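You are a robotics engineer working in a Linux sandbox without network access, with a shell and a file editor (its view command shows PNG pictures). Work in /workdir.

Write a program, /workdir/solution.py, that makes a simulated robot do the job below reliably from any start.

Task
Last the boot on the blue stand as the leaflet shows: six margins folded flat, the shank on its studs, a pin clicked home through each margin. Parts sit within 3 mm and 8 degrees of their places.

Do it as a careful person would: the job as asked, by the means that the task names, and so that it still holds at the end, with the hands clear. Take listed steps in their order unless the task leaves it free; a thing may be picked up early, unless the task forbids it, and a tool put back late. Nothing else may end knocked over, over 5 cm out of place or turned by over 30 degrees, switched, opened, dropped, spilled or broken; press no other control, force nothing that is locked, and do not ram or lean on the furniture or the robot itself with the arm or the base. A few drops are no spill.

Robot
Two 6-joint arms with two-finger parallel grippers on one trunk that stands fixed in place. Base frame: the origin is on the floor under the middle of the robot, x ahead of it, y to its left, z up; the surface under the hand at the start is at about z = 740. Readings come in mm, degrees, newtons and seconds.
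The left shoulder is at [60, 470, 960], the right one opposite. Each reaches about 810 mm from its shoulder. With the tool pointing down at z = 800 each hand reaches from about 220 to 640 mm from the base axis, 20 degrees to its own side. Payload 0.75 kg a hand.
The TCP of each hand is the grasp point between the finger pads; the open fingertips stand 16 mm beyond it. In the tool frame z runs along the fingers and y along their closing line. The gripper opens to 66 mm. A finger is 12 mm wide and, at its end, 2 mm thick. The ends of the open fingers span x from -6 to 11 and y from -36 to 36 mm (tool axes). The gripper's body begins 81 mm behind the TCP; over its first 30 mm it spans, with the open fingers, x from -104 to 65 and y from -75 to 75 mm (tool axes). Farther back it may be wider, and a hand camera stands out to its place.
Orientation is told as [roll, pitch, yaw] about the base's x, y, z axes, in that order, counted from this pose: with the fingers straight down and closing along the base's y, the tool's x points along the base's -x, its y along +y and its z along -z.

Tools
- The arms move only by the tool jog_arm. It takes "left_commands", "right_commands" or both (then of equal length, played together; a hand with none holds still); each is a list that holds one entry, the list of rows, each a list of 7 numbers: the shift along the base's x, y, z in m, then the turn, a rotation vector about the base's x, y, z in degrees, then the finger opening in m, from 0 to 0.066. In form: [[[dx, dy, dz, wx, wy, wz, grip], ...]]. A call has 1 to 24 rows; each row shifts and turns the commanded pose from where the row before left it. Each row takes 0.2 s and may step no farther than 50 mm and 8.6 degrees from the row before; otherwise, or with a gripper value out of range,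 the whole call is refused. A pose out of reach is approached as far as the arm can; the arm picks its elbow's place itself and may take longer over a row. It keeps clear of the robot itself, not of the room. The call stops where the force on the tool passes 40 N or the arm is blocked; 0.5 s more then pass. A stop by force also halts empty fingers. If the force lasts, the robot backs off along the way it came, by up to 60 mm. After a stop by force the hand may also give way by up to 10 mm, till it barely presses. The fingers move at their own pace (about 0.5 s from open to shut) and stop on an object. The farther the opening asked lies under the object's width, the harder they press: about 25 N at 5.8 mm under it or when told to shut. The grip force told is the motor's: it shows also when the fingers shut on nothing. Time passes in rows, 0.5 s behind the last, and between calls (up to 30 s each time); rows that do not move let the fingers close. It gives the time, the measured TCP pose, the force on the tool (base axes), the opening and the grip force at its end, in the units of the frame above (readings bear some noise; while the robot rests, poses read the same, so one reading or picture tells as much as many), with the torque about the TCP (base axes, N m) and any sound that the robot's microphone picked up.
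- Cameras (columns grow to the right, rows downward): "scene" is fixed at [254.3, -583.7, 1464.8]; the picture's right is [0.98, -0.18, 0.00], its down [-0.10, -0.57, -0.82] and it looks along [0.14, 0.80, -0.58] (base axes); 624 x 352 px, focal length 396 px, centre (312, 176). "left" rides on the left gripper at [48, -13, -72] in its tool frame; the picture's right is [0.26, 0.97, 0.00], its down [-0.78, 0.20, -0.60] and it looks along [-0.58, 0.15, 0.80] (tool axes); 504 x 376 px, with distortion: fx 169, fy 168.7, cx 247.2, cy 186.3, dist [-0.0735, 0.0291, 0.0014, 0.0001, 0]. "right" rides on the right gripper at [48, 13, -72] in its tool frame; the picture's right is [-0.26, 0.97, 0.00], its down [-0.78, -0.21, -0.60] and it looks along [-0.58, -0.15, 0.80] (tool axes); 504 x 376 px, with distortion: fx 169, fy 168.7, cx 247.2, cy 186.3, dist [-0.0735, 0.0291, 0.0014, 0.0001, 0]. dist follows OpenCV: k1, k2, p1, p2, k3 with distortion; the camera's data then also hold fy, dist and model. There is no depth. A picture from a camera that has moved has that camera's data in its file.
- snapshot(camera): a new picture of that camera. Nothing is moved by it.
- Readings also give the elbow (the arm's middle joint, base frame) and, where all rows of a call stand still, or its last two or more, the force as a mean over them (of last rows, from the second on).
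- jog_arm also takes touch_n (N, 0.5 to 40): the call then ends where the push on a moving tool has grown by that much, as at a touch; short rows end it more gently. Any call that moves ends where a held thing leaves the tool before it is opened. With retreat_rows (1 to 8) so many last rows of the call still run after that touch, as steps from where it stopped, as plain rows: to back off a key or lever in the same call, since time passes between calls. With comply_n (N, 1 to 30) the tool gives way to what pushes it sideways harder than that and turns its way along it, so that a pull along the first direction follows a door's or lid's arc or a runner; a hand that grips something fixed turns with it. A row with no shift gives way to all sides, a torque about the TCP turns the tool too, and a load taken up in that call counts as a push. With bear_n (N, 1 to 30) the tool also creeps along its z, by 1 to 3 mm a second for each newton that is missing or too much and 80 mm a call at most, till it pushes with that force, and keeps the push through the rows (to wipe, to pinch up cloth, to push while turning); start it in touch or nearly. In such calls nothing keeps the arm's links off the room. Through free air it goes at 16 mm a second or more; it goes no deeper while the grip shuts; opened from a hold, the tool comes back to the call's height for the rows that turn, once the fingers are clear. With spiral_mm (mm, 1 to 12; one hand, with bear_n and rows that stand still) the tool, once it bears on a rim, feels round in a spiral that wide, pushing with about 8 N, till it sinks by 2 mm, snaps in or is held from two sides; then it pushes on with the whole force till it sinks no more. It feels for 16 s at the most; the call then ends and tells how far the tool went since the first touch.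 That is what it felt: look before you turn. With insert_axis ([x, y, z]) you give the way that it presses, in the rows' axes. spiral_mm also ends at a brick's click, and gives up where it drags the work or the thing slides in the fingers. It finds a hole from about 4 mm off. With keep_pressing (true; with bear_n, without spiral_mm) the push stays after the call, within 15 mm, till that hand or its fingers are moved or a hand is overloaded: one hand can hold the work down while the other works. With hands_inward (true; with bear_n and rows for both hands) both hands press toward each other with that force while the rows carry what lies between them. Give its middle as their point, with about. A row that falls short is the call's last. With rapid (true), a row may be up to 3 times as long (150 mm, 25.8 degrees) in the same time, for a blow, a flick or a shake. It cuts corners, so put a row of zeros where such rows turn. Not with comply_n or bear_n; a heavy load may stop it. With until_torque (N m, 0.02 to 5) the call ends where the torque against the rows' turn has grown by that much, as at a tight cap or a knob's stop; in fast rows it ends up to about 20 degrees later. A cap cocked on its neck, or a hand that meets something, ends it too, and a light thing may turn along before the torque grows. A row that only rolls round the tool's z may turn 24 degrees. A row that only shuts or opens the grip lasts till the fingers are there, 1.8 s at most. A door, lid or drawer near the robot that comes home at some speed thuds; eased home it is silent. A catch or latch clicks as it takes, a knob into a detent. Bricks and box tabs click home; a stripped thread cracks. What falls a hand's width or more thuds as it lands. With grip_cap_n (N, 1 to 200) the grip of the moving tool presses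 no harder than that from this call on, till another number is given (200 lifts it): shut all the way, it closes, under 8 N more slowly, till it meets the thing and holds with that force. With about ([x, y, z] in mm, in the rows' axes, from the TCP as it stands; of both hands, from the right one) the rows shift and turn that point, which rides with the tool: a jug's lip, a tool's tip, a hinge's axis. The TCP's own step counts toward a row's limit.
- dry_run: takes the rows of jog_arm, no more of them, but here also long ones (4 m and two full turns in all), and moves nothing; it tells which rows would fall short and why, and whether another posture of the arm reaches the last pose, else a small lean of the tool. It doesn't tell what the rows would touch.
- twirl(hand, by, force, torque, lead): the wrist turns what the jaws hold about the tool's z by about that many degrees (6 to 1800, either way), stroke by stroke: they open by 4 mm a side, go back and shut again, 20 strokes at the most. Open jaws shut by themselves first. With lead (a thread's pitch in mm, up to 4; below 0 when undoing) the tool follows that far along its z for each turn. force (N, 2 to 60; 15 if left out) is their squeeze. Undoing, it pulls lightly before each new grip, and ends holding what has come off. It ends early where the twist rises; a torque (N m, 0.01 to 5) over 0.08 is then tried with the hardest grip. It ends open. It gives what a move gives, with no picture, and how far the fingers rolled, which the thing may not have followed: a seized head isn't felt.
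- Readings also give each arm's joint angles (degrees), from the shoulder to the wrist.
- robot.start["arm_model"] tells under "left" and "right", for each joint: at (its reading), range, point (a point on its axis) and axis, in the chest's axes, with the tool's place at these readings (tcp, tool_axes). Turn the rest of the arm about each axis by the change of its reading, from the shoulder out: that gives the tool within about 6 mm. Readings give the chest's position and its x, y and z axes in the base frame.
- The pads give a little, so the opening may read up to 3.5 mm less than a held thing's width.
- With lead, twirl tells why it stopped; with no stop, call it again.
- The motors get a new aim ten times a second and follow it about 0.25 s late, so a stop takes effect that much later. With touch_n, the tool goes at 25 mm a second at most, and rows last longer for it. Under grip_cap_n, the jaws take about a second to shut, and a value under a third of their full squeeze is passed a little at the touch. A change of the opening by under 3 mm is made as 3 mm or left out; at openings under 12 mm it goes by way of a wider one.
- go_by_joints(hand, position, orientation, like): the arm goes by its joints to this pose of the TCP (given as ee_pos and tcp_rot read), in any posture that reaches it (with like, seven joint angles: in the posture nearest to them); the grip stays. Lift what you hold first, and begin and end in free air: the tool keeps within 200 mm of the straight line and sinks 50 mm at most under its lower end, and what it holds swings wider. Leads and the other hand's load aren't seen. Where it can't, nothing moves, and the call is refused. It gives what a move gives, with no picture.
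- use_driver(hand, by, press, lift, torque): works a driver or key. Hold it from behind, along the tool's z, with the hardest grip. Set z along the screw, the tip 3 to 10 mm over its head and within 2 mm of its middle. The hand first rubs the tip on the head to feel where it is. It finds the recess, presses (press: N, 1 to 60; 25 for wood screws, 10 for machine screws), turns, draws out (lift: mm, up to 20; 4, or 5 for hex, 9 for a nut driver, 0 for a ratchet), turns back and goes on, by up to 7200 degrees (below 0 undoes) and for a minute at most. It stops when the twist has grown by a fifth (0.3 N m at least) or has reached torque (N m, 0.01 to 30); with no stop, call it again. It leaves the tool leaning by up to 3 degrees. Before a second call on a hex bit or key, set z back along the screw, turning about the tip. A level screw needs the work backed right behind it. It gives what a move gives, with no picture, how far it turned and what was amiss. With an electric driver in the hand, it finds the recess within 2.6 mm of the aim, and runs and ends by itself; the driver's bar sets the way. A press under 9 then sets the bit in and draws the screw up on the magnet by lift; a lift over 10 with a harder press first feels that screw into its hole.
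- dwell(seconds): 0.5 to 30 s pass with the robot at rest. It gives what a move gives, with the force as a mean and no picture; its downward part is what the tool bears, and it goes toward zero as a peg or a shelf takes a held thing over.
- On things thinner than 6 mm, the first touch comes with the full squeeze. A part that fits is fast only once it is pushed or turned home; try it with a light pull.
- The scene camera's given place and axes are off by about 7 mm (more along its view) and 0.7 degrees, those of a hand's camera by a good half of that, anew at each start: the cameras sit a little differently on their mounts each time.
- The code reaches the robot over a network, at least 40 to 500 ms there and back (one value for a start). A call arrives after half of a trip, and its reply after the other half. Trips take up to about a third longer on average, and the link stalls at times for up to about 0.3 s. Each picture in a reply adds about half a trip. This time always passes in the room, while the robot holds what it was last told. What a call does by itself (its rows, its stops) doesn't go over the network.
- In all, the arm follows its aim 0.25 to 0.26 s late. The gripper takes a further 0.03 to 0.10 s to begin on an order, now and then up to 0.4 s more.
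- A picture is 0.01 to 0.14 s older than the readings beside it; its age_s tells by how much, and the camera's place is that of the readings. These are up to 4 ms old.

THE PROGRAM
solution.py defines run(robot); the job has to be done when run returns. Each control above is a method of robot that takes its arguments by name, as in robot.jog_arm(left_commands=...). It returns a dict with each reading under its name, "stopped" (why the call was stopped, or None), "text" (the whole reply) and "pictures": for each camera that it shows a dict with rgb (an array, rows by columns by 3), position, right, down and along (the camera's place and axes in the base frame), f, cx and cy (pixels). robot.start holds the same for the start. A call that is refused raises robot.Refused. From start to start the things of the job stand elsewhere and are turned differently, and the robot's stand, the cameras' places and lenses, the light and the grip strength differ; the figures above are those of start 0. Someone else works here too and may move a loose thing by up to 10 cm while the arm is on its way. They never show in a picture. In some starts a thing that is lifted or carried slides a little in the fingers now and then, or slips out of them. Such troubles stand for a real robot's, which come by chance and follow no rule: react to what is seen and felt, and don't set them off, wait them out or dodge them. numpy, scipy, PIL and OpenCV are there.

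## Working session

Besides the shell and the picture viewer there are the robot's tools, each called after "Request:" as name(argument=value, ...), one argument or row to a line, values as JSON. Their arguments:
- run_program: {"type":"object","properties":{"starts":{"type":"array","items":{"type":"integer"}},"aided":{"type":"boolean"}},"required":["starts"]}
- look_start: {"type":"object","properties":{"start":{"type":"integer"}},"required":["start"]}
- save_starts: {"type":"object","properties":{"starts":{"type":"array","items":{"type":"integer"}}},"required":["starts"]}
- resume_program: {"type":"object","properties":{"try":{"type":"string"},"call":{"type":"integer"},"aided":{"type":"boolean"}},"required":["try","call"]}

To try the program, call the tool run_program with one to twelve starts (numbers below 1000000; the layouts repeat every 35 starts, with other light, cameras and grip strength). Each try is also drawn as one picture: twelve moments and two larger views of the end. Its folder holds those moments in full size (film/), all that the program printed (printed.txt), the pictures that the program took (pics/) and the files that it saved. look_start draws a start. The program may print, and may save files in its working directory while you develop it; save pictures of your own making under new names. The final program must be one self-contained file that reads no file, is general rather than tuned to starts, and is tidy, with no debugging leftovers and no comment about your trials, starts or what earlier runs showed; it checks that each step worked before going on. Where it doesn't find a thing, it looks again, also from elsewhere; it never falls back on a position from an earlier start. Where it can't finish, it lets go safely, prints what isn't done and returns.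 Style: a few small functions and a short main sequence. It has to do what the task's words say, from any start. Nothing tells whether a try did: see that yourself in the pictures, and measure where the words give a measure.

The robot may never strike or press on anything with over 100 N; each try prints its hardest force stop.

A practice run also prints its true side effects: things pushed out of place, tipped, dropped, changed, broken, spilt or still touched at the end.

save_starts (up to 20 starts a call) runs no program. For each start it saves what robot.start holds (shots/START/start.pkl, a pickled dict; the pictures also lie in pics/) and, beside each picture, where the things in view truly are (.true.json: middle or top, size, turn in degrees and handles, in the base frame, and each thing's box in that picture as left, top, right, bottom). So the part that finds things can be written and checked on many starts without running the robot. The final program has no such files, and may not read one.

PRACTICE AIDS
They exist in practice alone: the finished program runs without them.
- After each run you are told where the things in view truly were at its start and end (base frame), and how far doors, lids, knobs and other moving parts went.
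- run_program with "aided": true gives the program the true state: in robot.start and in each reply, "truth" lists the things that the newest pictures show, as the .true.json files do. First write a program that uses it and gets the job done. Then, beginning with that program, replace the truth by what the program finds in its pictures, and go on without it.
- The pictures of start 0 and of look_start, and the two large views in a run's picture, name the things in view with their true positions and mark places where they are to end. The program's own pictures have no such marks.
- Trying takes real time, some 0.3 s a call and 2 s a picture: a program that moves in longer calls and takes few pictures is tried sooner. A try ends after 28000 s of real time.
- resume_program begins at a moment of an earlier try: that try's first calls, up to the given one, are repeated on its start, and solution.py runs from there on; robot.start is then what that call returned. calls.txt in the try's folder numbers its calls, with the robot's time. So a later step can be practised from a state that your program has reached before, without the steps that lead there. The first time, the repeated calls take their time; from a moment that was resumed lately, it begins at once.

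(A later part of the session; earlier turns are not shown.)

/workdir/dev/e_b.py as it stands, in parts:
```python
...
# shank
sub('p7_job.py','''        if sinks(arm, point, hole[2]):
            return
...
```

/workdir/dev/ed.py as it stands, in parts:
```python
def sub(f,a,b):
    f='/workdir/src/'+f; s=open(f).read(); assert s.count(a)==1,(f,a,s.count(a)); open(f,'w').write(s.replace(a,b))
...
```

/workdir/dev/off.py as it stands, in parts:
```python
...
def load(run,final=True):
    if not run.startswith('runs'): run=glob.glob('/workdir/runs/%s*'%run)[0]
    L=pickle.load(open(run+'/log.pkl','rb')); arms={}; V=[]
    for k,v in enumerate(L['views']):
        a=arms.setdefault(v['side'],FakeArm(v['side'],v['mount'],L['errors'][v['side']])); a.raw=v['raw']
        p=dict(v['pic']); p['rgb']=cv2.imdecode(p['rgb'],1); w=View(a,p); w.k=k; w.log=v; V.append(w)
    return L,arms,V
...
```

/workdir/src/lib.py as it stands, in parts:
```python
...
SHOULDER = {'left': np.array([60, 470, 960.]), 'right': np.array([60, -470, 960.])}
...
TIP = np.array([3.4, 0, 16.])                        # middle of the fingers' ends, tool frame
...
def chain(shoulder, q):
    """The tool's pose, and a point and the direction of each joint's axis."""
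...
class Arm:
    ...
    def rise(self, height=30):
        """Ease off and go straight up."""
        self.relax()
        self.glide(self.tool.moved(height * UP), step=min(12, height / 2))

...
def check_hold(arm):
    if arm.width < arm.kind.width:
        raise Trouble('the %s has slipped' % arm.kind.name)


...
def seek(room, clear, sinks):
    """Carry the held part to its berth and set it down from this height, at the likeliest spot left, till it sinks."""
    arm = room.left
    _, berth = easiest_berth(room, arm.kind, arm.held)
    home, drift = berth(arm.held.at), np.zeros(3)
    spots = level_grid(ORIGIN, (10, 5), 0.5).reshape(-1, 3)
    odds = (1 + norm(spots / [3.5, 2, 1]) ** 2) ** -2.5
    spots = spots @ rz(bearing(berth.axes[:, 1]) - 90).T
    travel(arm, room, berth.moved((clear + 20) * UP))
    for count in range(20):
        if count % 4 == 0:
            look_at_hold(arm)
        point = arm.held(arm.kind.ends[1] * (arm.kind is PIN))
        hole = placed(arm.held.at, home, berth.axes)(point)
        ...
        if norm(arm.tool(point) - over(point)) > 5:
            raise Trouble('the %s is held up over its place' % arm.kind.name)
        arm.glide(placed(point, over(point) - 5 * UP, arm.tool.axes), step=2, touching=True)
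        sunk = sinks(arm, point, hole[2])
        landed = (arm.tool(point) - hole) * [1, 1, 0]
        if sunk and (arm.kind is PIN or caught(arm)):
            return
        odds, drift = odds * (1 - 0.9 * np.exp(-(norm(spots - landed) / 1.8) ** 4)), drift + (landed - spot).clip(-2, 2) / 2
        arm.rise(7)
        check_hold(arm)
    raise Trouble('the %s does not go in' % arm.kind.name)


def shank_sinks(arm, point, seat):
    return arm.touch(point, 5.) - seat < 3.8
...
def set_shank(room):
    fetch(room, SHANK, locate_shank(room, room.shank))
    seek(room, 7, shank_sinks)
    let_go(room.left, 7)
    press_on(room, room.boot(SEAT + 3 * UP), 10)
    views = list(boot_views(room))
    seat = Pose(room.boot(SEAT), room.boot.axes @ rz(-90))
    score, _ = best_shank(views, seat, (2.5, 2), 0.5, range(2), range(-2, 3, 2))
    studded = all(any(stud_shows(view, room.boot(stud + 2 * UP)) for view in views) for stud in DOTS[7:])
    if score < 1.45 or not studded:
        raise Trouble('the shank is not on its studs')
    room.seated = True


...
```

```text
[610 1065s] final [[24.1, -0.7, 12.0], [20.6, 52.3, 11.8], [-23.9, -0.9, 12.7], [-20.4, 53.1, 13.5], [27.3, -53.6, 12.5], [-29.3, -53.6, 12.5]]
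[616 1076s] DONE
[616 1076s] END real 622 s, cpu 38 s, 85 pictures

start 639: the program ran to its end; ended at 1825 s after 978 calls; force stops 0; side effects: none; picture: runs/048_start639/film.png
truly, at the start (base frame, mm): steel shank middle [456.0, 33.0, 762.0], turned -90.0 degrees; red lasting pin middle [312.0, 140.0, 746.0], turned 80.0 degrees; red lasting pin middle [265.0, -36.0, 746.0], turned 165.0 degrees; red lasting pin middle [420.0, 64.0, 752.0], turned 162.0 degrees; red lasting pin middle [525.0, -29.0, 746.0], turned -36.0 degrees; red lasting pin middle [270.0, 52.0, 746.0], turned -163.0 degrees; red lasting pin middle [333.0, 264.0, 746.0], turned 89.0 degrees; near heel margin middle [384.0, 327.0, 926.0], turned to 77.1 degrees (shut 0.0, open 80.0); near waist margin middle [380.0, 274.0, 926.0], turned to 75.9 degrees (shut 0.0, open 80.0); far heel margin middle [442.0, 327.0, 926.0], turned to 74.5 degrees (shut 0.0, open 80.0); far waist margin middle [446.0, 274.0, 926.0], turned to 74.1 degrees (shut 0.0, open 80.0); near ball margin middle [374.0, 221.0, 926.0], turned to 77.9 degrees (shut 0.0, open 80.0); far ball margin middle [450.0, 221.0, 926.0], turned to 76.6 degrees (shut 0.0, open 80.0); pin block middle [411.0, 33.0, 750.0], turned -90.0 degrees; orange heel lift middle [410.0, -220.0, 744.0], turned -88.0 degrees; brown heel lift middle [319.0, -310.0, 744.0], turned -100.0 degrees
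truly, at the end (base frame, mm): steel shank middle [413.0, 293.0, 919.0], turned -90.0 degrees; red lasting pin middle [384.0, 221.0, 923.0], turned -30.0 degrees; red lasting pin middle [440.0, 221.0, 923.0], turned 97.0 degrees; red lasting pin middle [393.0, 327.0, 923.0], turned 82.0 degrees; red lasting pin middle [389.0, 274.0, 923.0], turned 13.0 degrees; red lasting pin middle [437.0, 274.0, 923.0], turned 95.0 degrees; red lasting pin middle [433.0, 327.0, 923.0], turned 77.0 degrees; near heel margin middle [391.0, 327.0, 917.0], turned to -0.0 degrees (shut 0.0, open 80.0); far heel margin middle [436.0, 327.0, 917.0], turned to -0.0 degrees (shut 0.0, open 80.0); near waist margin middle [387.0, 273.0, 917.0], turned to -0.0 degrees (shut 0.0, open 80.0); far waist margin middle [439.0, 273.0, 917.0], turned to -0.0 degrees (shut 0.0, open 80.0); near ball margin middle [382.0, 221.0, 917.0], turned to -0.0 degrees (shut 0.0, open 80.0); press bar middle [288.0, -495.0, 746.0], turned -90.0 degrees; far ball margin middle [443.0, 221.0, 917.0], turned to -0.0 degrees (shut 0.0, open 80.0); brown heel lift middle [319.0, -310.0, 744.0], turned -100.0 degrees; orange flannel middle [355.0, 659.0, 759.0], its own corners [[269.0, 655.0, 741.0], [362.0, 591.0, 742.0], [458.0, 658.0, 742.0], [292.0, 747.0, 745.0]], 30% lying open
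truly, parts that move: near heel margin turns from 0 (shut) to 80 (open) degrees: 77.1 at the start, -0 to 77.1 on the way, -0 at the end; near waist margin turns from 0 (shut) to 80 (open) degrees: 75.9 at the start, 0 to 75.9 on the way, -0 at the end; far heel margin turns from 0 (shut) to 80 (open) degrees: 74.5 at the start, -0 to 74.5 on the way, -0 at the end; far waist margin turns from 0 (shut) to 80 (open) degrees: 74.1 at the start, 0 to 74.1 on the way, -0 at the end; near ball margin turns from 0 (shut) to 80 (open) degrees: 77.9 at the start, -0 to 77.9 on the way, -0 at the end; far ball margin turns from 0 (shut) to 80 (open) degrees: 76.6 at the start, -0 to 76.6 on the way, -0 at the end
n v133 by [ 0.  -0.2 -0. ] at [387.7 329.1 927.5] TRUE [393.0, 326.0, 928.0] y83.0 t2
[962 1793s] TEXT ['heard: snap']
[963 1794s] click_in grip True CLICK  from [0. 0. 0.] 15:0.1,0.1,-0.9 18:0.2,0.2,-1.4 21:0.1,0.2,-1.8 24:0.1,0.4,-5.6
[963 1794s]   depth -1.1
[963 1794s] pin_sinks True h-90 t56 from [ 0.3 -0.1] to [-0.  -0.1] 6:7.7 9:5.4 12:4.1 15:3.6 18:3.1 21:2.8 24:-1.1 21:-1.1
[972 1812s] final [[20.6, 52.8, 11.8], [24.3, -0.1, 11.9], [-20.5, 52.8, 12.9], [-24.0, -0.7, 12.3], [27.0, -53.2, 12.9], [-28.8, -54.8, 12.1]]
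[978 1825s] DONE
[978 1825s] END real 1052 s, cpu 56 s, 137 pictures

start 701: the program ran to its end; ended at 1225 s after 658 calls; force stops 0; side effects: none; picture: runs/048_start701/film.png
truly, at the start (base frame, mm): steel shank middle [400.0, 52.0, 762.0], turned -68.0 degrees; red lasting pin middle [528.0, -72.0, 746.0], turned 35.0 degrees; red lasting pin middle [402.0, -85.0, 746.0], turned 10.0 degrees; red lasting pin middle [443.0, 55.0, 746.0], turned 11.0 degrees; red lasting pin middle [325.0, 104.0, 746.0], turned 66.0 degrees; near ball margin middle [424.0, 221.0, 926.0], turned to 77.9 degrees (shut 0.0, open 80.0); near waist margin middle [430.0, 274.0, 926.0], turned to 75.9 degrees (shut 0.0, open 80.0); near heel margin middle [434.0, 327.0, 926.0], turned to 77.1 degrees (shut 0.0, open 80.0); far waist margin middle [496.0, 274.0, 926.0], turned to 74.1 degrees (shut 0.0, open 80.0); far ball margin middle [500.0, 221.0, 926.0], turned to 76.6 degrees (shut 0.0, open 80.0); far heel margin middle [492.0, 327.0, 926.0], turned to 74.5 degrees (shut 0.0, open 80.0); pin block middle [359.0, 35.0, 750.0], turned -68.0 degrees; orange heel lift middle [460.0, -220.0, 744.0], turned -88.0 degrees; brown heel lift middle [369.0, -310.0, 744.0], turned -100.0 degrees
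truly, at the end (base frame, mm): steel shank middle [463.0, 294.0, 919.0], turned 90.0 degrees; red lasting pin middle [443.0, 327.0, 923.0], turned 75.0 degrees; red lasting pin middle [434.0, 221.0, 923.0], turned 146.0 degrees; red lasting pin middle [439.0, 274.0, 923.0], turned 171.0 degrees; red lasting pin middle [490.0, 221.0, 923.0], turned 79.0 degrees; red lasting pin middle [487.0, 274.0, 923.0], turned 60.0 degrees; red lasting pin middle [483.0, 327.0, 923.0], turned 104.0 degrees; near heel margin middle [441.0, 327.0, 917.0], turned to -0.0 degrees (shut 0.0, open 80.0); far heel margin middle [485.0, 327.0, 917.0], turned to -0.0 degrees (shut 0.0, open 80.0); near waist margin middle [437.0, 273.0, 917.0], turned to -0.0 degrees (shut 0.0, open 80.0); far waist margin middle [489.0, 273.0, 917.0], turned to -0.0 degrees (shut 0.0, open 80.0); near ball margin middle [432.0, 221.0, 917.0], turned to -0.0 degrees (shut 0.0, open 80.0); far ball margin middle [493.0, 221.0, 917.0], turned to -0.0 degrees (shut 0.0, open 80.0); press bar middle [338.0, -495.0, 746.0], turned -90.0 degrees; brown heel lift middle [369.0, -310.0, 744.0], turned -100.0 degrees; orange heel lift middle [370.0, -680.0, 744.0], turned -83.0 degrees
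truly, parts that move: near ball margin turns from 0 (shut) to 80 (open) degrees: 77.9 at the start, -0 to 77.9 on the way, -0 at the end; near waist margin turns from 0 (shut) to 80 (open) degrees: 75.9 at the start, -0 to 75.9 on the way, -0 at the end; near heel margin turns from 0 (shut) to 80 (open) degrees: 77.1 at the start, -0 to 77.1 on the way, -0 at the end; far waist margin turns from 0 (shut) to 80 (open) degrees: 74.1 at the start, -0 to 74.1 on the way, -0 at the end; far ball margin turns from 0 (shut) to 80 (open) degrees: 76.6 at the start, -0 to 76.6 on the way, -0 at the end; far heel margin turns from 0 (shut) to 80 (open) degrees: 74.5 at the start, -0 to 74.5 on the way, -0 at the end
pin v83 by [-0.  -0.2  0. ] at [439.8 326.  927.6] TRUE [443.0, 327.0, 928.0] y75.0 t2
[643 1196s] TEXT ['heard: snap']
[644 1197s] click_in grip True CLICK  from [0. 0. 0.] 15:-0.1,0.1,-1.0 18:-0.0,0.1,-1.4 21:0.0,0.2,-3.6 24:0.2,0.3,-5.5
[644 1197s]   depth -0.9
[644 1197s] pin_sinks True h-89 t55 from [ 0.1 -0.1] to [-0.   0.3] 6:7.4 9:5.6 12:4.5 15:3.6 18:3.3 21:1.1 24:-0.9 21:-0.9
[653 1215s] final [[20.7, 52.8, 12.4], [-24.2, -0.8, 12.0], [25.7, -1.5, 7.6], [-29.4, -55.5, 10.9], [27.1, -53.8, 12.1], [-20.2, 52.5, 12.7]]
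[658 1225s] DONE
[658 1225s] END real 713 s, cpu 38 s, 87 pictures

start 1031: the program ran to its end; ended at 948 s after 566 calls; force stops 0; side effects: none; picture: runs/048_start1031/film.png
truly, at the start (base frame, mm): steel shank middle [478.0, 6.0, 762.0], turned -91.0 degrees; red lasting pin middle [418.0, -135.0, 746.0], turned 178.0 degrees; red lasting pin middle [285.0, -35.0, 746.0], turned -175.0 degrees; red lasting pin middle [295.0, 2.0, 746.0], turned 151.0 degrees; red lasting pin middle [392.0, -85.0, 746.0], turned 134.0 degrees; red lasting pin middle [256.0, 185.0, 746.0], turned 82.0 degrees; red lasting pin middle [332.0, -146.0, 746.0], turned -107.0 degrees; near ball margin middle [374.0, 171.0, 926.0], turned to 77.9 degrees (shut 0.0, open 80.0); near waist margin middle [380.0, 224.0, 926.0], turned to 75.9 degrees (shut 0.0, open 80.0); far ball margin middle [450.0, 171.0, 926.0], turned to 76.6 degrees (shut 0.0, open 80.0); near heel margin middle [384.0, 277.0, 926.0], turned to 77.1 degrees (shut 0.0, open 80.0); far waist margin middle [446.0, 224.0, 926.0], turned to 74.1 degrees (shut 0.0, open 80.0); far heel margin middle [442.0, 277.0, 926.0], turned to 74.5 degrees (shut 0.0, open 80.0); pin block middle [433.0, 7.0, 750.0], turned -91.0 degrees; orange heel lift middle [410.0, -270.0, 744.0], turned -88.0 degrees; brown heel lift middle [319.0, -360.0, 744.0], turned -100.0 degrees
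truly, at the end (base frame, mm): steel shank middle [413.0, 244.0, 919.0], turned 90.0 degrees; red lasting pin middle [393.0, 277.0, 923.0], turned 101.0 degrees; red lasting pin middle [437.0, 224.0, 923.0], turned 89.0 degrees; red lasting pin middle [433.0, 277.0, 923.0], turned 129.0 degrees; red lasting pin middle [389.0, 224.0, 923.0], turned 81.0 degrees; red lasting pin middle [440.0, 171.0, 923.0], turned 84.0 degrees; red lasting pin middle [384.0, 171.0, 923.0], turned 104.0 degrees; near heel margin middle [391.0, 277.0, 917.0], turned to -0.0 degrees (shut 0.0, open 80.0); far heel margin middle [435.0, 277.0, 917.0], turned to -0.0 degrees (shut 0.0, open 80.0); near waist margin middle [387.0, 223.0, 917.0], turned to -0.0 degrees (shut 0.0, open 80.0); far waist margin middle [439.0, 223.0, 917.0], turned to -0.0 degrees (shut 0.0, open 80.0); near ball margin middle [382.0, 171.0, 917.0], turned to -0.0 degrees (shut 0.0, open 80.0); press bar middle [288.0, -545.0, 746.0], turned -90.0 degrees; brown heel lift middle [319.0, -360.0, 744.0], turned -100.0 degrees; far ball margin middle [443.0, 171.0, 917.0], turned to -0.0 degrees (shut 0.0, open 80.0); orange heel lift middle [410.0, -270.0, 744.0], turned -88.0 degrees
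truly, parts that move: near ball margin turns from 0 (shut) to 80 (open) degrees: 77.9 at the start, -0 to 77.9 on the way, -0 at the end; near waist margin turns from 0 (shut) to 80 (open) degrees: 75.9 at the start, -0 to 75.9 on the way, -0 at the end; far ball margin turns from 0 (shut) to 80 (open) degrees: 76.6 at the start, -0 to 76.6 on the way, -0 at the end; near heel margin turns from 0 (shut) to 80 (open) degrees: 77.1 at the start, -0 to 77.1 on the way, -0 at the end; far waist margin turns from 0 (shut) to 80 (open) degrees: 74.1 at the start, -0 to 74.1 on the way, -0 at the end; far heel margin turns from 0 (shut) to 80 (open) degrees: 74.5 at the start, -0 to 74.5 on the way, -0 at the end
55.0] y101.0 t1
[548 920s] spot_pin v77 by [ 0.3 -0.5 -0. ] at [400.5 276.4 927. ] TRUE [393.0, 277.0, 928.0] y101.0 t1
[551 924s] TEXT ['heard: snap']
[552 925s] click_in grip True CLICK  from [0. 0. 0.] 15:0.0,0.4,-0.7 18:-0.2,-0.0,-3.1 21:-0.0,0.2,-4.6
[552 925s]   depth -0.5
[552 925s] pin_sinks True h-90 t53 from [0.5 1.2] to [0.2 1.4] 6:7.5 9:5.4 12:4.6 15:3.6 18:1.1 21:-0.3 21:-0.3
[561 939s] final [[20.8, 53.1, 12.4], [24.3, -0.9, 12.6], [-24.0, -1.0, 12.7], [-19.9, 52.6, 13.2], [27.4, -54.0, 12.3], [-29.2, -55.9, 8.4]]
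[566 948s] DONE
[566 948s] END real 565 s, cpu 34 s, 81 pictures

start 1047: the program ran to its end; ended at 958 s after 574 calls; force stops 0; side effects: none; picture: runs/048_start1047/film.png
truly, at the start (base frame, mm): steel shank middle [493.0, -70.0, 762.0], turned -90.0 degrees; red lasting pin middle [500.0, -203.0, 746.0], turned -87.0 degrees; red lasting pin middle [384.0, 76.0, 746.0], turned 63.0 degrees; red lasting pin middle [290.0, 50.0, 746.0], turned -156.0 degrees; red lasting pin middle [375.0, 129.0, 746.0], turned 46.0 degrees; red lasting pin middle [565.0, -50.0, 746.0], turned 121.0 degrees; red lasting pin middle [336.0, -186.0, 746.0], turned 16.0 degrees; near ball margin middle [424.0, 121.0, 926.0], turned to 77.9 degrees (shut 0.0, open 80.0); near waist margin middle [430.0, 174.0, 926.0], turned to 75.9 degrees (shut 0.0, open 80.0); near heel margin middle [434.0, 227.0, 926.0], turned to 77.1 degrees (shut 0.0, open 80.0); far ball margin middle [500.0, 121.0, 926.0], turned to 76.6 degrees (shut 0.0, open 80.0); far waist margin middle [496.0, 174.0, 926.0], turned to 74.1 degrees (shut 0.0, open 80.0); far heel margin middle [492.0, 227.0, 926.0], turned to 74.5 degrees (shut 0.0, open 80.0); pin block middle [448.0, -70.0, 750.0], turned -90.0 degrees
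truly, at the end (base frame, mm): steel shank middle [463.0, 193.0, 919.0], turned -90.0 degrees; red lasting pin middle [439.0, 175.0, 923.0], turned 119.0 degrees; red lasting pin middle [434.0, 121.0, 923.0], turned 106.0 degrees; red lasting pin middle [490.0, 121.0, 923.0], turned 53.0 degrees; red lasting pin middle [483.0, 227.0, 923.0], turned 90.0 degrees; red lasting pin middle [443.0, 227.0, 923.0], turned 57.0 degrees; red lasting pin middle [487.0, 174.0, 923.0], turned 78.0 degrees; near heel margin middle [441.0, 227.0, 917.0], turned to -0.0 degrees (shut 0.0, open 80.0); brown heel lift middle [369.0, -410.0, 744.0], turned -100.0 degrees; press bar middle [338.0, -595.0, 746.0], turned -90.0 degrees; far heel margin middle [485.0, 227.0, 917.0], turned to -0.0 degrees (shut 0.0, open 80.0); near waist margin middle [437.0, 173.0, 917.0], turned to -0.0 degrees (shut 0.0, open 80.0); orange heel lift middle [460.0, -320.0, 744.0], turned -88.0 degrees; far waist margin middle [489.0, 173.0, 917.0], turned to -0.0 degrees (shut 0.0, open 80.0); near ball margin middle [432.0, 121.0, 917.0], turned to -0.0 degrees (shut 0.0, open 80.0); cream heel lift middle [550.0, -411.0, 744.0], turned -100.0 degrees
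truly, parts that move: near ball margin turns from 0 (shut) to 80 (open) degrees: 77.9 at the start, -0 to 77.9 on the way, -0 at the end; near waist margin turns from 0 (shut) to 80 (open) degrees: 75.9 at the start, -0 to 75.9 on the way, -0 at the end; near heel margin turns from 0 (shut) to 80 (open) degrees: 77.1 at the start, -0 to 77.1 on the way, -0 at the end; far ball margin turns from 0 (shut) to 80 (open) degrees: 76.6 at the start, -0 to 76.6 on the way, -0 at the end; far waist margin turns from 0 (shut) to 80 (open) degrees: 74.1 at the start, -0 to 74.1 on the way, -0 at the end; far heel margin turns from 0 (shut) to 80 (open) degrees: 74.5 at the start, -0 to 74.5 on the way, -0 at the end
 928s] spot_pin v80 by [ 0.3 -0.8 -0. ] at [444.  225.  927.3] TRUE [443.0, 227.0, 928.0] y57.0 t0
[558 932s] TEXT ['heard: snap']
[559 934s] click_in grip True CLICK  from [0. 0. 0.] 15:-0.0,0.2,-0.6 18:0.0,0.4,-0.8 21:0.1,0.4,-3.6 24:0.2,0.3,-5.2
[559 934s]   depth -1.0
[559 934s] pin_sinks True h-90 t54 from [0.2 0.5] to [0.7 0.6] 6:8.0 9:5.9 12:4.6 15:3.9 18:3.7 21:0.9 24:-0.7 21:-0.7
[568 947s] final [[24.1, -0.7, 12.2], [20.6, 52.6, 12.1], [-23.9, 0.7, 13.0], [-20.2, 52.7, 13.4], [27.3, -53.2, 12.3], [-28.8, -54.6, 11.7]]
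[574 958s] DONE
[574 958s] END real 558 s, cpu 35 s, 84 pictures
```

```bash
cd /workdir && for r in runs/048_*; do echo "== $r"; grep 'boot_in\|shank_sinks\|caught\|TROUBLE\|attempt\|stopped' $r/printed.txt | cut -c1-150 | sed 's/ (the readings.*//'; grep -B1 'stud_shows' $r/printed.txt | grep best_shank; done; grep -B12 -A6 'stopped in' runs/048_start385/printed.txt | cut -c1-200
```

```text
== runs/048_start1031
[3 6s] boot_in 0.70 [400. 235. 916.] y0 e0
[160 270s] shank_sinks False 6.9 at [0.2 0.6]
[166 276s] shank_sinks False 7.0 at [ 0.6 -1.5]
[171 281s] shank_sinks False 7.0 at [-0.4  2.3]
[179 289s] shank_sinks False 7.3 at [-2.2 -1.3]
[187 296s] shank_sinks False 6.9 at [ 0.3 -2.7]
[196 305s] shank_sinks True 1.8 at [-0.4  0.4]
[199 309s] caught True at [0.3 0.3 1.6]
[221 339s]   best_shank 3 2.53 [420.  242.2 918. ] y-90 e0
== runs/048_start1040
[3 6s] boot_in 0.64 [400. 223. 916.] y0 e0
[163 299s] shank_sinks True 3.2 at [-0.2 -0.7]
[166 303s] caught True at [ 0.1 -0.6  3.5]
[186 334s]   best_shank 3 2.50 [408.6 246.7 918. ] y-90 e0
== runs/048_start1044
[3 4s] boot_in 0.72 [412. 331. 916.] y-6 e0
[176 303s] shank_sinks False 5.5 at [-0.4  0.8]
[182 310s] shank_sinks False 5.3 at [-0.3 -3.7]
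[191 319s] shank_sinks True 1.4 at [ 0.2 -0.4]
[194 323s] caught True at [ 0.7 -0.3  1.7]
[373 636s]   TROUBLE in locate_pin a pin is not plain to see
set_pin, attempt 1: a pin is not plain to see
[426 741s] TEXT ['stopped in row 1 (left hand): the force on the tool passed its limit at 40 N
[563 990s] TEXT ['stopped in row 1 (left hand): the held thing left the tool; the commanded pose is now the measured one']
[216 354s]   best_shank 3 2.07 [415.1 343.4 918. ] y-90 e0
== runs/048_start1047
[3 6s] boot_in 0.66 [466. 181. 916.] y0 e0
[191 313s] shank_sinks True 0.7 at [0.  0.7]
[194 317s] caught True at [ 0.4 -0.2  0.8]
[217 350s]   best_shank 3 2.33 [463.2 191.  918. ] y-90 e0
== runs/048_start1049
[3 6s] boot_in 0.54 [436.  43. 916.] y24 e0
[5 9s] boot_in 0.69 [418.  35. 916.] y0 e0
[190 355s] shank_sinks True 0.3 at [-0.8  1.1]
[193 359s] caught True at [-0.8 -0.2  0.5]
[217 394s]   best_shank 3 1.96 [413.9  37.9 918. ] y-90 e0
== runs/048_start364
[3 6s] boot_in 0.71 [409. 208. 916.] y0 e0
[217 390s] shank_sinks True 1.8 at [-0. -1.]
[220 393s] caught True at [0.5 0.2 2.3]
[243 427s]   best_shank 3 2.41 [405.4 248.6 918. ] y-89 e0
== runs/048_start385
[3 5s] boot_in 0.76 [445. 277. 916.] y0 e0
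[181 388s] shank_sinks True 2.1 at [-0.9 -1. ]
[184 392s] caught True at [-0.8 -0.8  2.1]
[332 679s] TEXT ['stopped in row 1 (left hand): the force on the tool passed its limit at 54 N
[207 430s]   best_shank 3 2.32 [465.7 292.  918. ] y-91 e0
== runs/048_start632
[3 7s] boot_in 0.56 [451. 178. 916.] y6 e0
[5 10s] boot_in 0.60 [442. 188. 916.] y0 e0
[7 14s] boot_in 0.65 [460. 171. 916.] y6 e0
[314 656s] shank_sinks True 0.8 at [-0.6  0.5]
[317 660s] caught True at [-0.4 -1.   0.8]
[335 693s]   best_shank 3 2.21 [468.3 192.1 918. ] y-90 e0
== runs/048_start639
[3 7s] boot_in 0.68 [409. 259. 916.] y0 e0
[161 324s] shank_sinks True 3.5 at [ 1.3 -0.2]
[164 329s] caught True at [1.5 1.2 1.8]
[187 367s]   TROUBLE in set_shank the shank is not on its studs
set_shank, attempt 1: the shank is not on its studs
[250 498s] shank_sinks True 2.7 at [0.2 1.5]
[253 503s] caught False at [ 4.  10.4  2.3]
[265 518s] shank_sinks True 1.9 at [ 0.8 -1.5]
[268 522s] caught False at [2.7 6.7 1.9]
[276 533s] shank_sinks True 1.1 at [-2.3 -0.8]
[279 537s] caught False at [2.5 8.2 1.5]
[287 548s] shank_sinks True 1.1 at [-3.3 -0.7]
[290 552s] caught False at [-1.6  5.8  1.3]
[298 562s] shank_sinks True 0.9 at [ 1.3 -0.4]
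[301 567s] caught False at [4.  6.1 1.2]
[310 579s] shank_sinks True 1.1 at [-0.3 -2.4]
[313 583s] caught False at [2.6 1.2 1.4]
[323 595s] shank_sinks True 0.7 at [-1.3  2.2]
[326 600s] caught False at [ 3.5 14.5  1.3]
[336 613s] shank_sinks True 1.0 at [1.  3.6]
[339 617s] caught False at [3.8 8.6 1.4]
[351 631s] shank_sinks True 1.1 at [-1.7 -1. ]
[354 636s] caught False at [-1.2  4.6  1.3]
[360 644s] shank_sinks True 0.7 at [-0.3 -4.9]
[363 649s] caught False at [3.3 5.1 1.3]
[372 660s] shank_sinks True 0.9 at [3.1 3.1]
[375 665s] caught False at [3.6 9.2 1.3]
[386 679s] shank_sinks True 0.9 at [ 0.6 -1.3]
[389 683s] caught False at [2.2 3.  1.4]
[398 694s] shank_sinks True 1.1 at [0.8 6.7]
[401 698s] caught False at [ 4.4 13.4  1.3]
[411 711s] shank_sinks True 1.0 at [-2.3  4.2]
[414 716s] caught False at [ 2.3 10.3  1.2]
[426 731s] shank_sinks True 1.1 at [ 2.9 -3.2]
[429 735s] caught False at [ 4.3 -0.6  1.2]
[437 745s] shank_sinks True 0.9 at [2.1 2.2]
[440 750s] caught False at [3.3 8.4 1.3]
[450 762s] shank_sinks True 0.9 at [-1.5 -0.1]
[453 767s] caught False at [0.4 7.  1.4]
[459 775s] shank_sinks True 0.9 at [-2.7 -5.8]
[462 780s] caught False at [-2.6  0.7  1.4]
[470 790s] shank_sinks True 0.9 at [-1.6 -2.7]
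[473 794s] caught False at [2.  9.3 1.4]
[484 808s] shank_sinks True 1.0 at [ 2.8 -1.2]
[487 813s] caught False at [4.7 1.6 1.3]
[489 815s]   TROUBLE in set_shank the shank does not go in
set_shank, attempt 2: the shank does not go in
[562 968s] shank_sinks True 0.3 at [-0.1  0.3]
[565 973s] caught True at [ 0.5 -0.8  0.4]
[703 1255s]   TROUBLE in locate_pin a pin is not plain to see
set_pin, attempt 1: a pin is not plain to see
[187 367s]   best_shank 3 1.55 [409.8 296.7 919. ] y-92 e0
[590 1014s]   best_shank 3 2.37 [408.3 295.3 918. ] y-90 e0
== runs/048_start701
[3 6s] boot_in 0.75 [466. 277. 916.] y-6 e0
[227 450s] shank_sinks False 4.0 at [ 1.5 -1.6]
[236 461s] shank_sinks False 4.2 at [-0.4  2. ]
[249 477s] shank_sinks True 2.0 at [-0.2  0. ]
[252 481s] caught True at [0.4 1.  2.2]
[272 515s]   best_shank 3 2.28 [459.9 292.9 918. ] y-90 e0
[280 588s] spot_pin v49 by [-0.3  0.8  0. ] 
[292 603s]   touch left [742.3, 742.2]
[295 608s] take left h100 t-35 w10.7 held [ 1.9 -0.  11.3] a35 TRUE [345.0, -108.0, 746.0] y-170.0 t90
[299 622s] spot_pin v50 by [ 1.  -0.3 -0. ] at [490.2 270.5 957.2] TRUE [488.0, 272.0, 958.0] y79.0 t2
[311 636s] spot_pin v51 by [-0.  -0.7  0. ] at [488.5 272.9 926.4] TRUE [487.0, 274.0, 927.0] y79.0 t1
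[313 640s] TEXT ['heard: snap']
[314 641s] click_in grip True CLICK  from [0. 0. 0.] 15:0.1,0.0,-0.5 18:-0.0,0.3,-4.3
[314 641s]   depth -1.0
[314 641s] pin_sinks True h-90 t55 from [0.  0.5] to [-0.4  1.1] 6:7.0 9:4.6 12:3.5 15:2.9 18:-0.9 18:-1.0
[322 658s] locate_pin v53 [319.5 122.2 747.1] y-61 e0 shaft [0.0, 0.0, 0.23, 0.42] TRUE [323.0, 118.0, 746.0] y-60.0 t90
[325 669s] spot_pin v54 by [-0.2  1.   0. ] 
[330 676s]   touch left [741.8]
[332 679s] TEXT ['stopped in row 1 (left hand): the force on the tool passed its limit at 54 N (the readings are from after the stop); the commanded pose is now the measured one']
[333 681s] take left h94 t-35 w10.8 held [ 2.6 -0.  11.9] a35 TRUE [323.0, 118.0, 746.0] y-60.0 t90
[336 692s] spot_pin v55 by [ 4.8 -1.  -0. ] at [487.4 323.4 949.3] TRUE [485.0, 326.0, 950.0] y128.0 t1
[347 706s] spot_pin v56 by [ 0.  -0.5  0. ] at [485.9 324.8 926.2] TRUE [483.0, 327.0, 927.0] y127.0 t1
[349 709s] TEXT ['heard: snap']
[350 711s] click_in grip True CLICK  from [0. 0. 0.] 15:-0.1,0.3,-0.3 18:-0.1,-0.0,-4.5
[350 711s]   depth -1.3
```

```bash
cd /workdir && grep -n '' runs/048_start639/printed.txt | sed -n '/\[14[0-9] /,/\[265 /p' | grep -v 'best_shank 1' | cut -c1-210 | head -60; cd dev; python - <<'E'
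from off import *
L,arms,V=load('048_start639')
for v in V:
    if 150<v.log['call']<600:
        S=[t for t in v.log['truth'] or [] if 'shank' in t['name']]
        if S: print(v.k,v.log['call'],v.log['by'],S[0]['centre'],S[0]['yaw'],S[0]['tilt'], v.log['width'])
L,arms,V=load('048_start385')
for m in L['moves']:
    if 326<=m['call']<=334: print(m['call'],m['side'],m['force'],m['torque'],m['width'],m['opening'],chain(SHOULDER['left']+m['error'][12:],m['raw']+m['error'][:6])[0](TIP))
E
```

```text
32 154 look_at_hold<seek [414.0, 292.0, 951.0] 90.0 3 11.8
33 183 look<boot_views [415.0, 293.0, 922.0] 88.0 4 65.9
34 185 look<boot_views [415.0, 293.0, 922.0] 88.0 4 65.9
35 187 look<boot_views [415.0, 293.0, 922.0] 88.0 4 65.9
36 194 look<boot_views [415.0, 293.0, 922.0] 88.0 4 65.9
37 196 look<boot_views [415.0, 293.0, 922.0] 88.0 4 65.9
38 198 look<boot_views [415.0, 293.0, 922.0] 88.0 4 65.9
39 200 look<overviews [415.0, 293.0, 922.0] 88.0 4 65.9
40 202 look<overviews [415.0, 293.0, 922.0] 88.0 4 65.9
41 204 look<overviews [415.0, 293.0, 922.0] 88.0 4 65.9
42 206 look<overviews [415.0, 293.0, 922.0] 88.0 4 65.9
43 208 look<overviews [415.0, 293.0, 922.0] 88.0 4 65.9
44 210 look<overviews [415.0, 293.0, 922.0] 88.0 4 65.9
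45 213 look<overviews [415.0, 293.0, 922.0] 88.0 4 65.9
46 215 look<overviews [415.0, 293.0, 922.0] 88.0 4 65.9
47 217 look<overviews [415.0, 293.0, 922.0] 88.0 4 65.9
48 219 look<overviews [415.0, 293.0, 922.0] 88.0 4 65.9
49 223 look<locate_shank [415.0, 293.0, 922.0] 88.0 4 65.9
50 225 look<locate_shank [415.0, 293.0, 922.0] 88.0 4 65.9
51 227 take<g [415.0, 293.0, 922.0] 88.0 4 26.0
52 242 look_at_hold<seek [414.0, 296.0, 949.0] -90.0 5 11.8
53 293 look_at_hold<seek [411.0, 304.0, 933.0] -90.0 1 11.8
54 342 look_at_hold<seek [418.0, 300.0, 932.0] -90.0 1 11.8
55 392 look_at_hold<seek [415.0, 294.0, 933.0] -91.0 1 11.8
56 443 look_at_hold<seek [416.0, 297.0, 931.0] -91.0 1 11.8
57 505 look<boot_views [293.0, 280.0, 742.0] -119.0 0 65.7
58 507 look<boot_views [293.0, 280.0, 742.0] -119.0 0 65.7
59 509 look<boot_views [293.0, 280.0, 742.0] -119.0 0 65.7
60 511 look<overviews [293.0, 280.0, 742.0] -119.0 0 65.7
61 513 look<overviews [293.0, 280.0, 742.0] -119.0 0 65.7
62 515 look<overviews [293.0, 280.0, 742.0] -119.0 0 65.7
63 517 look<overviews [293.0, 280.0, 742.0] -119.0 0 65.7
64 519 look<overviews [293.0, 280.0, 742.0] -119.0 0 65.7
65 521 look<overviews [293.0, 280.0, 742.0] -119.0 0 65.7
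66 525 look<overviews [293.0, 280.0, 742.0] -119.0 0 65.9
67 527 look<overviews [293.0, 280.0, 742.0] -119.0 0 65.9
68 529 look<overviews [293.0, 280.0, 742.0] -119.0 0 65.9
69 531 look<overviews [293.0, 280.0, 742.0] -119.0 0 65.9
70 535 look<locate_shank [293.0, 280.0, 742.0] -119.0 0 65.7
71 539 look<locate_shank [293.0, 280.0, 742.0] -119.0 0 65.7
72 541 take<g [293.0, 280.0, 742.0] -119.0 0 25.8
73 554 look_at_hold<seek [414.0, 290.0, 945.0] -89.0 1 11.8
74 586 look<boot_views [413.0, 293.0, 919.0] -90.0 0 65.9
75 588 look<boot_views [413.0, 293.0, 919.0] -90.0 0 65.9
76 590 look<boot_views [413.0, 293.0, 919.0] -90.0 0 65.9
77 593 look<locate_pin [413.0, 293.0, 919.0] -90.0 0 65.9
78 595 look<locate_pin [413.0, 293.0, 919.0] -90.0 0 65.9
326 left [-8.1  7.5  7.4] [-0.23  0.24 -0.3 ] 25.7 26.059493946146578 [320.83 120.38 755.43]
327 left [ 1.7 -3.   2.9] [ 0.22 -0.2   0.21] 25.7 26.059493946146578 [319.71 121.65 753.93]
328 left [-8.6  5.1  6.5] [ 0.34 -0.25  0.13] 25.7 26.059493946146578 [320.15 121.29 754.83]
329 left [-6.5  8.1  8.6] [ 0.02  0.08 -0.11] 25.7 26.059493946146578 [320.82 121.56 744.75]
330 left [-6.9  7.5 18.2] [ 0.4   0.08 -0.01] 26.7 26.059493946146578 [322.01 121.16 744.65]
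331 left [-10.   10.5  16.7] [ 0.37  0.05 -0.02] 26.7 26.059493946146578 [321.95 120.96 744.76]
332 left [-3.5  2.8  1. ] [-0.12  0.02  0.07] 20.3 0.0 [319.53 119.91 744.95]
333 left [  9.7  -7.2 -11.3] [ 0.   -0.03  0.13] 10.8 0.0 [321.83 119.26 778.26]
334 left [-14.8   2.1  -2.8] [ 0.18 -0.34  0.32] 10.8 0.0 [429.36 189.63 975.88]
```

```bash
cd /workdir/dev && cat > e_d.py <<'E'
from ed import *
sub('p7_job.py','''    """Carry the held part to its berth and set it down from this height, at the likeliest spot left, till it sinks."""
''','''    """Carry the held part to its berth and set it down from this height, at the likeliest spot left, till it sinks.
    A shank that keeps going low without being caught sits too high in the fingers."""
''')
sub('p7_job.py','''    home, drift = berth(arm.held.at), np.zeros(3)
''','''    home, drift, uncaught = berth(arm.held.at), np.zeros(3), 0
''')
sub('p7_job.py','''        arm.rise(7)
        check_hold(arm)
''','''        arm.rise(7)
        check_hold(arm)
        uncaught += sunk
        if uncaught > 2:
            break
''')
sub('p7_job.py','score < 1.45','score < 1.6')
E
python e_d.py; cd ..; ./mk.sh && cp src/lib.py solution.py && cp solution.py final_v3.py && rm -rf src_v10 && cp -r src src_v10 && python -m pyflakes solution.py 2>&1 | head; awk 'length>130' solution.py | wc -l; grep -n 'open(\|pickle\|truth' solution.py; wc -l solution.py
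```

```text
python3.13: No module named pyflakes
0
1707 solution.py
```

Request:
run_program(
  starts=[1051,1052,1053,1054,1055,1056,1057,1058,1059,1060,1061,1062],
)

```text
start 1051: the program ran to its end; ended at 1362 s after 727 calls; force stops 0; side effects: none; picture: runs/049_start1051/film.png
truly, at the start (base frame, mm): steel shank middle [400.0, 52.0, 762.0], turned -68.0 degrees; red lasting pin middle [528.0, -72.0, 746.0], turned 35.0 degrees; red lasting pin middle [402.0, -85.0, 746.0], turned 10.0 degrees; red lasting pin middle [443.0, 55.0, 746.0], turned 11.0 degrees; red lasting pin middle [561.0, 85.0, 746.0], turned 72.0 degrees; red lasting pin middle [325.0, 103.0, 746.0], turned 66.0 degrees; near ball margin middle [424.0, 221.0, 926.0], turned to 77.9 degrees (shut 0.0, open 80.0); near waist margin middle [430.0, 274.0, 926.0], turned to 75.9 degrees (shut 0.0, open 80.0); near heel margin middle [434.0, 327.0, 926.0], turned to 77.1 degrees (shut 0.0, open 80.0); far ball margin middle [500.0, 221.0, 926.0], turned to 76.6 degrees (shut 0.0, open 80.0); far waist margin middle [496.0, 274.0, 926.0], turned to 74.1 degrees (shut 0.0, open 80.0); far heel margin middle [492.0, 327.0, 926.0], turned to 74.5 degrees (shut 0.0, open 80.0); pin block middle [359.0, 34.0, 750.0], turned -68.0 degrees; orange heel lift middle [460.0, -220.0, 744.0], turned -88.0 degrees; brown heel lift middle [369.0, -310.0, 744.0], turned -100.0 degrees; black top piece middle [548.0, -220.0, 744.0], turned -98.0 degrees
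truly, at the end (base frame, mm): steel shank middle [463.0, 293.0, 919.0], turned -91.0 degrees; red lasting pin middle [443.0, 327.0, 923.0], turned 76.0 degrees; red lasting pin middle [434.0, 221.0, 923.0], turned 78.0 degrees; red lasting pin middle [439.0, 274.0, 923.0], turned 170.0 degrees; red lasting pin middle [491.0, 221.0, 923.0], turned 97.0 degrees; red lasting pin middle [487.0, 274.0, 923.0], turned 86.0 degrees; red lasting pin middle [483.0, 327.0, 923.0], turned 73.0 degrees; near heel margin middle [441.0, 327.0, 917.0], turned to -0.0 degrees (shut 0.0, open 80.0); far heel margin middle [486.0, 327.0, 917.0], turned to -0.0 degrees (shut 0.0, open 80.0); near waist margin middle [437.0, 273.0, 917.0], turned to -0.0 degrees (shut 0.0, open 80.0); far waist margin middle [489.0, 273.0, 917.0], turned to -0.0 degrees (shut 0.0, open 80.0); near ball margin middle [432.0, 221.0, 917.0], turned to -0.0 degrees (shut 0.0, open 80.0); press bar middle [338.0, -495.0, 746.0], turned -90.0 degrees; far ball margin middle [493.0, 221.0, 917.0], turned to -0.0 degrees (shut 0.0, open 80.0); brown heel lift middle [369.0, -310.0, 744.0], turned -100.0 degrees; orange heel lift middle [369.0, -680.0, 744.0], turned -83.0 degrees
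truly, parts that move: near ball margin turns from 0 (shut) to 80 (open) degrees: 77.9 at the start, -0 to 77.9 on the way, -0 at the end; near waist margin turns from 0 (shut) to 80 (open) degrees: 75.9 at the start, -0 to 75.9 on the way, -0 at the end; near heel margin turns from 0 (shut) to 80 (open) degrees: 77.1 at the start, -0 to 77.1 on the way, -0 at the end; far ball margin turns from 0 (shut) to 80 (open) degrees: 76.6 at the start, -0 to 76.6 on the way, -0 at the end; far waist margin turns from 0 (shut) to 80 (open) degrees: 74.1 at the start, -0 to 74.1 on the way, -0 at the end; far heel margin turns from 0 (shut) to 80 (open) degrees: 74.5 at the start, -0 to 74.5 on the way, -0 at the end
set_shank, attempt 1: the shank is not on its studs

start 1052: the program ran to its end; ended at 1564 s after 840 calls; force stops 1, the hardest at 60 N; side effects: none; picture: runs/049_start1052/film.png
truly, at the start (base frame, mm): steel shank middle [475.0, -90.0, 762.0], turned -87.0 degrees; red lasting pin middle [407.0, 48.0, 750.0], turned -144.0 degrees; red lasting pin middle [286.0, 0.0, 746.0], turned -175.0 degrees; red lasting pin middle [445.0, -209.0, 746.0], turned -38.0 degrees; red lasting pin middle [517.0, -198.0, 746.0], turned 174.0 degrees; red lasting pin middle [539.0, -56.0, 746.0], turned -90.0 degrees; near ball margin middle [424.0, 121.0, 926.0], turned to 77.9 degrees (shut 0.0, open 80.0); near waist margin middle [430.0, 174.0, 926.0], turned to 75.9 degrees (shut 0.0, open 80.0); near heel margin middle [434.0, 227.0, 926.0], turned to 77.1 degrees (shut 0.0, open 80.0); far ball margin middle [500.0, 121.0, 926.0], turned to 76.6 degrees (shut 0.0, open 80.0); far waist margin middle [496.0, 174.0, 926.0], turned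 to 74.1 degrees (shut 0.0, open 80.0); far heel margin middle [492.0, 227.0, 926.0], turned to 74.5 degrees (shut 0.0, open 80.0); pin block middle [430.0, -93.0, 750.0], turned -87.0 degrees; orange heel lift middle [460.0, -320.0, 744.0], turned -88.0 degrees; brown heel lift middle [369.0, -410.0, 744.0], turned -100.0 degrees; black top piece middle [548.0, -320.0, 744.0], turned -98.0 degrees
truly, at the end (base frame, mm): steel shank middle [463.0, 193.0, 919.0], turned -90.0 degrees; red lasting pin middle [483.0, 227.0, 923.0], turned 59.0 degrees; red lasting pin middle [490.0, 121.0, 923.0], turned 81.0 degrees; red lasting pin middle [487.0, 175.0, 923.0], turned 4.0 degrees; red lasting pin middle [434.0, 121.0, 923.0], turned 66.0 degrees; red lasting pin middle [439.0, 175.0, 923.0], turned 107.0 degrees; red lasting pin middle [443.0, 227.0, 923.0], turned 141.0 degrees; near heel margin middle [441.0, 227.0, 917.0], turned to -0.0 degrees (shut 0.0, open 80.0); far heel margin middle [485.0, 227.0, 917.0], turned to -0.0 degrees (shut 0.0, open 80.0); brown heel lift middle [369.0, -410.0, 744.0], turned -100.0 degrees; near waist margin middle [437.0, 173.0, 917.0], turned to -0.0 degrees (shut 0.0, open 80.0); press bar middle [338.0, -595.0, 746.0], turned -90.0 degrees; far waist margin middle [489.0, 173.0, 917.0], turned to -0.0 degrees (shut 0.0, open 80.0); near ball margin middle [432.0, 121.0, 917.0], turned to -0.0 degrees (shut 0.0, open 80.0); orange heel lift middle [460.0, -320.0, 744.0], turned -88.0 degrees; far ball margin middle [493.0, 121.0, 917.0], turned to -0.0 degrees (shut 0.0, open 80.0)
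truly, parts that move: near ball margin turns from 0 (shut) to 80 (open) degrees: 77.9 at the start, -0 to 77.9 on the way, -0 at the end; near waist margin turns from 0 (shut) to 80 (open) degrees: 75.9 at the start, -0 to 75.9 on the way, -0 at the end; near heel margin turns from 0 (shut) to 80 (open) degrees: 77.1 at the start, -0 to 77.1 on the way, -0 at the end; far ball margin turns from 0 (shut) to 80 (open) degrees: 76.6 at the start, -0 to 76.6 on the way, -0 at the end; far waist margin turns from 0 (shut) to 80 (open) degrees: 74.1 at the start, -0 to 74.1 on the way, -0 at the end; far heel margin turns from 0 (shut) to 80 (open) degrees: 74.5 at the start, -0 to 74.5 on the way, -0 at the end

start 1053: the program ran to its end; ended at 1154 s after 631 calls; force stops 0; side effects: none; picture: runs/049_start1053/film.png
truly, at the start (base frame, mm): steel shank middle [493.0, -70.0, 762.0], turned -90.0 degrees; red lasting pin middle [341.0, -69.0, 746.0], turned -125.0 degrees; red lasting pin middle [371.0, 76.0, 746.0], turned 164.0 degrees; red lasting pin middle [288.0, 126.0, 746.0], turned -6.0 degrees; red lasting pin middle [383.0, -195.0, 746.0], turned 23.0 degrees; red lasting pin middle [310.0, -169.0, 746.0], turned 146.0 degrees; red lasting pin middle [481.0, -193.0, 746.0], turned 19.0 degrees; near ball margin middle [424.0, 121.0, 926.0], turned to 77.9 degrees (shut 0.0, open 80.0); near waist margin middle [430.0, 174.0, 926.0], turned to 75.9 degrees (shut 0.0, open 80.0); near heel margin middle [434.0, 227.0, 926.0], turned to 77.1 degrees (shut 0.0, open 80.0); far ball margin middle [500.0, 121.0, 926.0], turned to 76.6 degrees (shut 0.0, open 80.0); far waist margin middle [496.0, 174.0, 926.0], turned to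 74.1 degrees (shut 0.0, open 80.0); far heel margin middle [492.0, 227.0, 926.0], turned to 74.5 degrees (shut 0.0, open 80.0); pin block middle [448.0, -70.0, 750.0], turned -90.0 degrees; orange heel lift middle [460.0, -320.0, 744.0], turned -88.0 degrees; brown heel lift middle [369.0, -410.0, 744.0], turned -100.0 degrees
truly, at the end (base frame, mm): steel shank middle [463.0, 193.0, 919.0], turned -90.0 degrees; red lasting pin middle [483.0, 227.0, 923.0], turned 96.0 degrees; red lasting pin middle [434.0, 122.0, 923.0], turned 81.0 degrees; red lasting pin middle [490.0, 121.0, 923.0], turned 92.0 degrees; red lasting pin middle [439.0, 174.0, 923.0], turned 33.0 degrees; red lasting pin middle [487.0, 174.0, 923.0], turned 79.0 degrees; red lasting pin middle [443.0, 227.0, 923.0], turned 83.0 degrees; near heel margin middle [441.0, 227.0, 917.0], turned to -0.0 degrees (shut 0.0, open 80.0); orange flannel middle [404.0, 560.0, 759.0], its own corners [[318.0, 555.0, 741.0], [412.0, 491.0, 742.0], [508.0, 558.0, 742.0], [341.0, 647.0, 745.0]], 30% lying open; far heel margin middle [485.0, 227.0, 917.0], turned to -0.0 degrees (shut 0.0, open 80.0); brown heel lift middle [369.0, -410.0, 744.0], turned -100.0 degrees; near waist margin middle [437.0, 173.0, 917.0], turned to -0.0 degrees (shut 0.0, open 80.0); press bar middle [338.0, -595.0, 746.0], turned -90.0 degrees; far waist margin middle [489.0, 173.0, 917.0], turned to -0.0 degrees (shut 0.0, open 80.0); near ball margin middle [432.0, 121.0, 917.0], turned to -0.0 degrees (shut 0.0, open 80.0); orange heel lift middle [460.0, -320.0, 744.0], turned -88.0 degrees
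truly, parts that move: near ball margin turns from 0 (shut) to 80 (open) degrees: 77.9 at the start, -0 to 77.9 on the way, -0 at the end; near waist margin turns from 0 (shut) to 80 (open) degrees: 75.9 at the start, -0 to 75.9 on the way, -0 at the end; near heel margin turns from 0 (shut) to 80 (open) degrees: 77.1 at the start, -0 to 77.1 on the way, -0 at the end; far ball margin turns from 0 (shut) to 80 (open) degrees: 76.6 at the start, -0 to 76.6 on the way, -0 at the end; far waist margin turns from 0 (shut) to 80 (open) degrees: 74.1 at the start, -0 to 74.1 on the way, -0 at the end; far heel margin turns from 0 (shut) to 80 (open) degrees: 74.5 at the start, -0 to 74.5 on the way, -0 at the end

start 1054: the program ran to its end; ended at 1304 s after 701 calls; force stops 0; side effects: none; picture: runs/049_start1054/film.png
truly, at the start (base frame, mm): steel shank middle [493.0, -20.0, 762.0], turned -90.0 degrees; red lasting pin middle [356.0, 155.0, 746.0], turned 66.0 degrees; red lasting pin middle [410.0, 109.0, 751.0], turned -180.0 degrees; red lasting pin middle [346.0, 8.0, 746.0], turned -81.0 degrees; red lasting pin middle [589.0, -49.0, 746.0], turned -121.0 degrees; red lasting pin middle [291.0, -65.0, 746.0], turned 150.0 degrees; red lasting pin middle [550.0, -133.0, 746.0], turned -33.0 degrees; near ball margin middle [424.0, 171.0, 926.0], turned to 77.9 degrees (shut 0.0, open 80.0); near waist margin middle [430.0, 224.0, 926.0], turned to 75.9 degrees (shut 0.0, open 80.0); near heel margin middle [434.0, 277.0, 926.0], turned to 77.1 degrees (shut 0.0, open 80.0); far ball margin middle [500.0, 171.0, 926.0], turned to 76.6 degrees (shut 0.0, open 80.0); far waist margin middle [496.0, 224.0, 926.0], turned to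 74.1 degrees (shut 0.0, open 80.0); far heel margin middle [492.0, 277.0, 926.0], turned to 74.5 degrees (shut 0.0, open 80.0); pin block middle [448.0, -20.0, 750.0], turned -90.0 degrees; orange heel lift middle [460.0, -270.0, 744.0], turned -88.0 degrees
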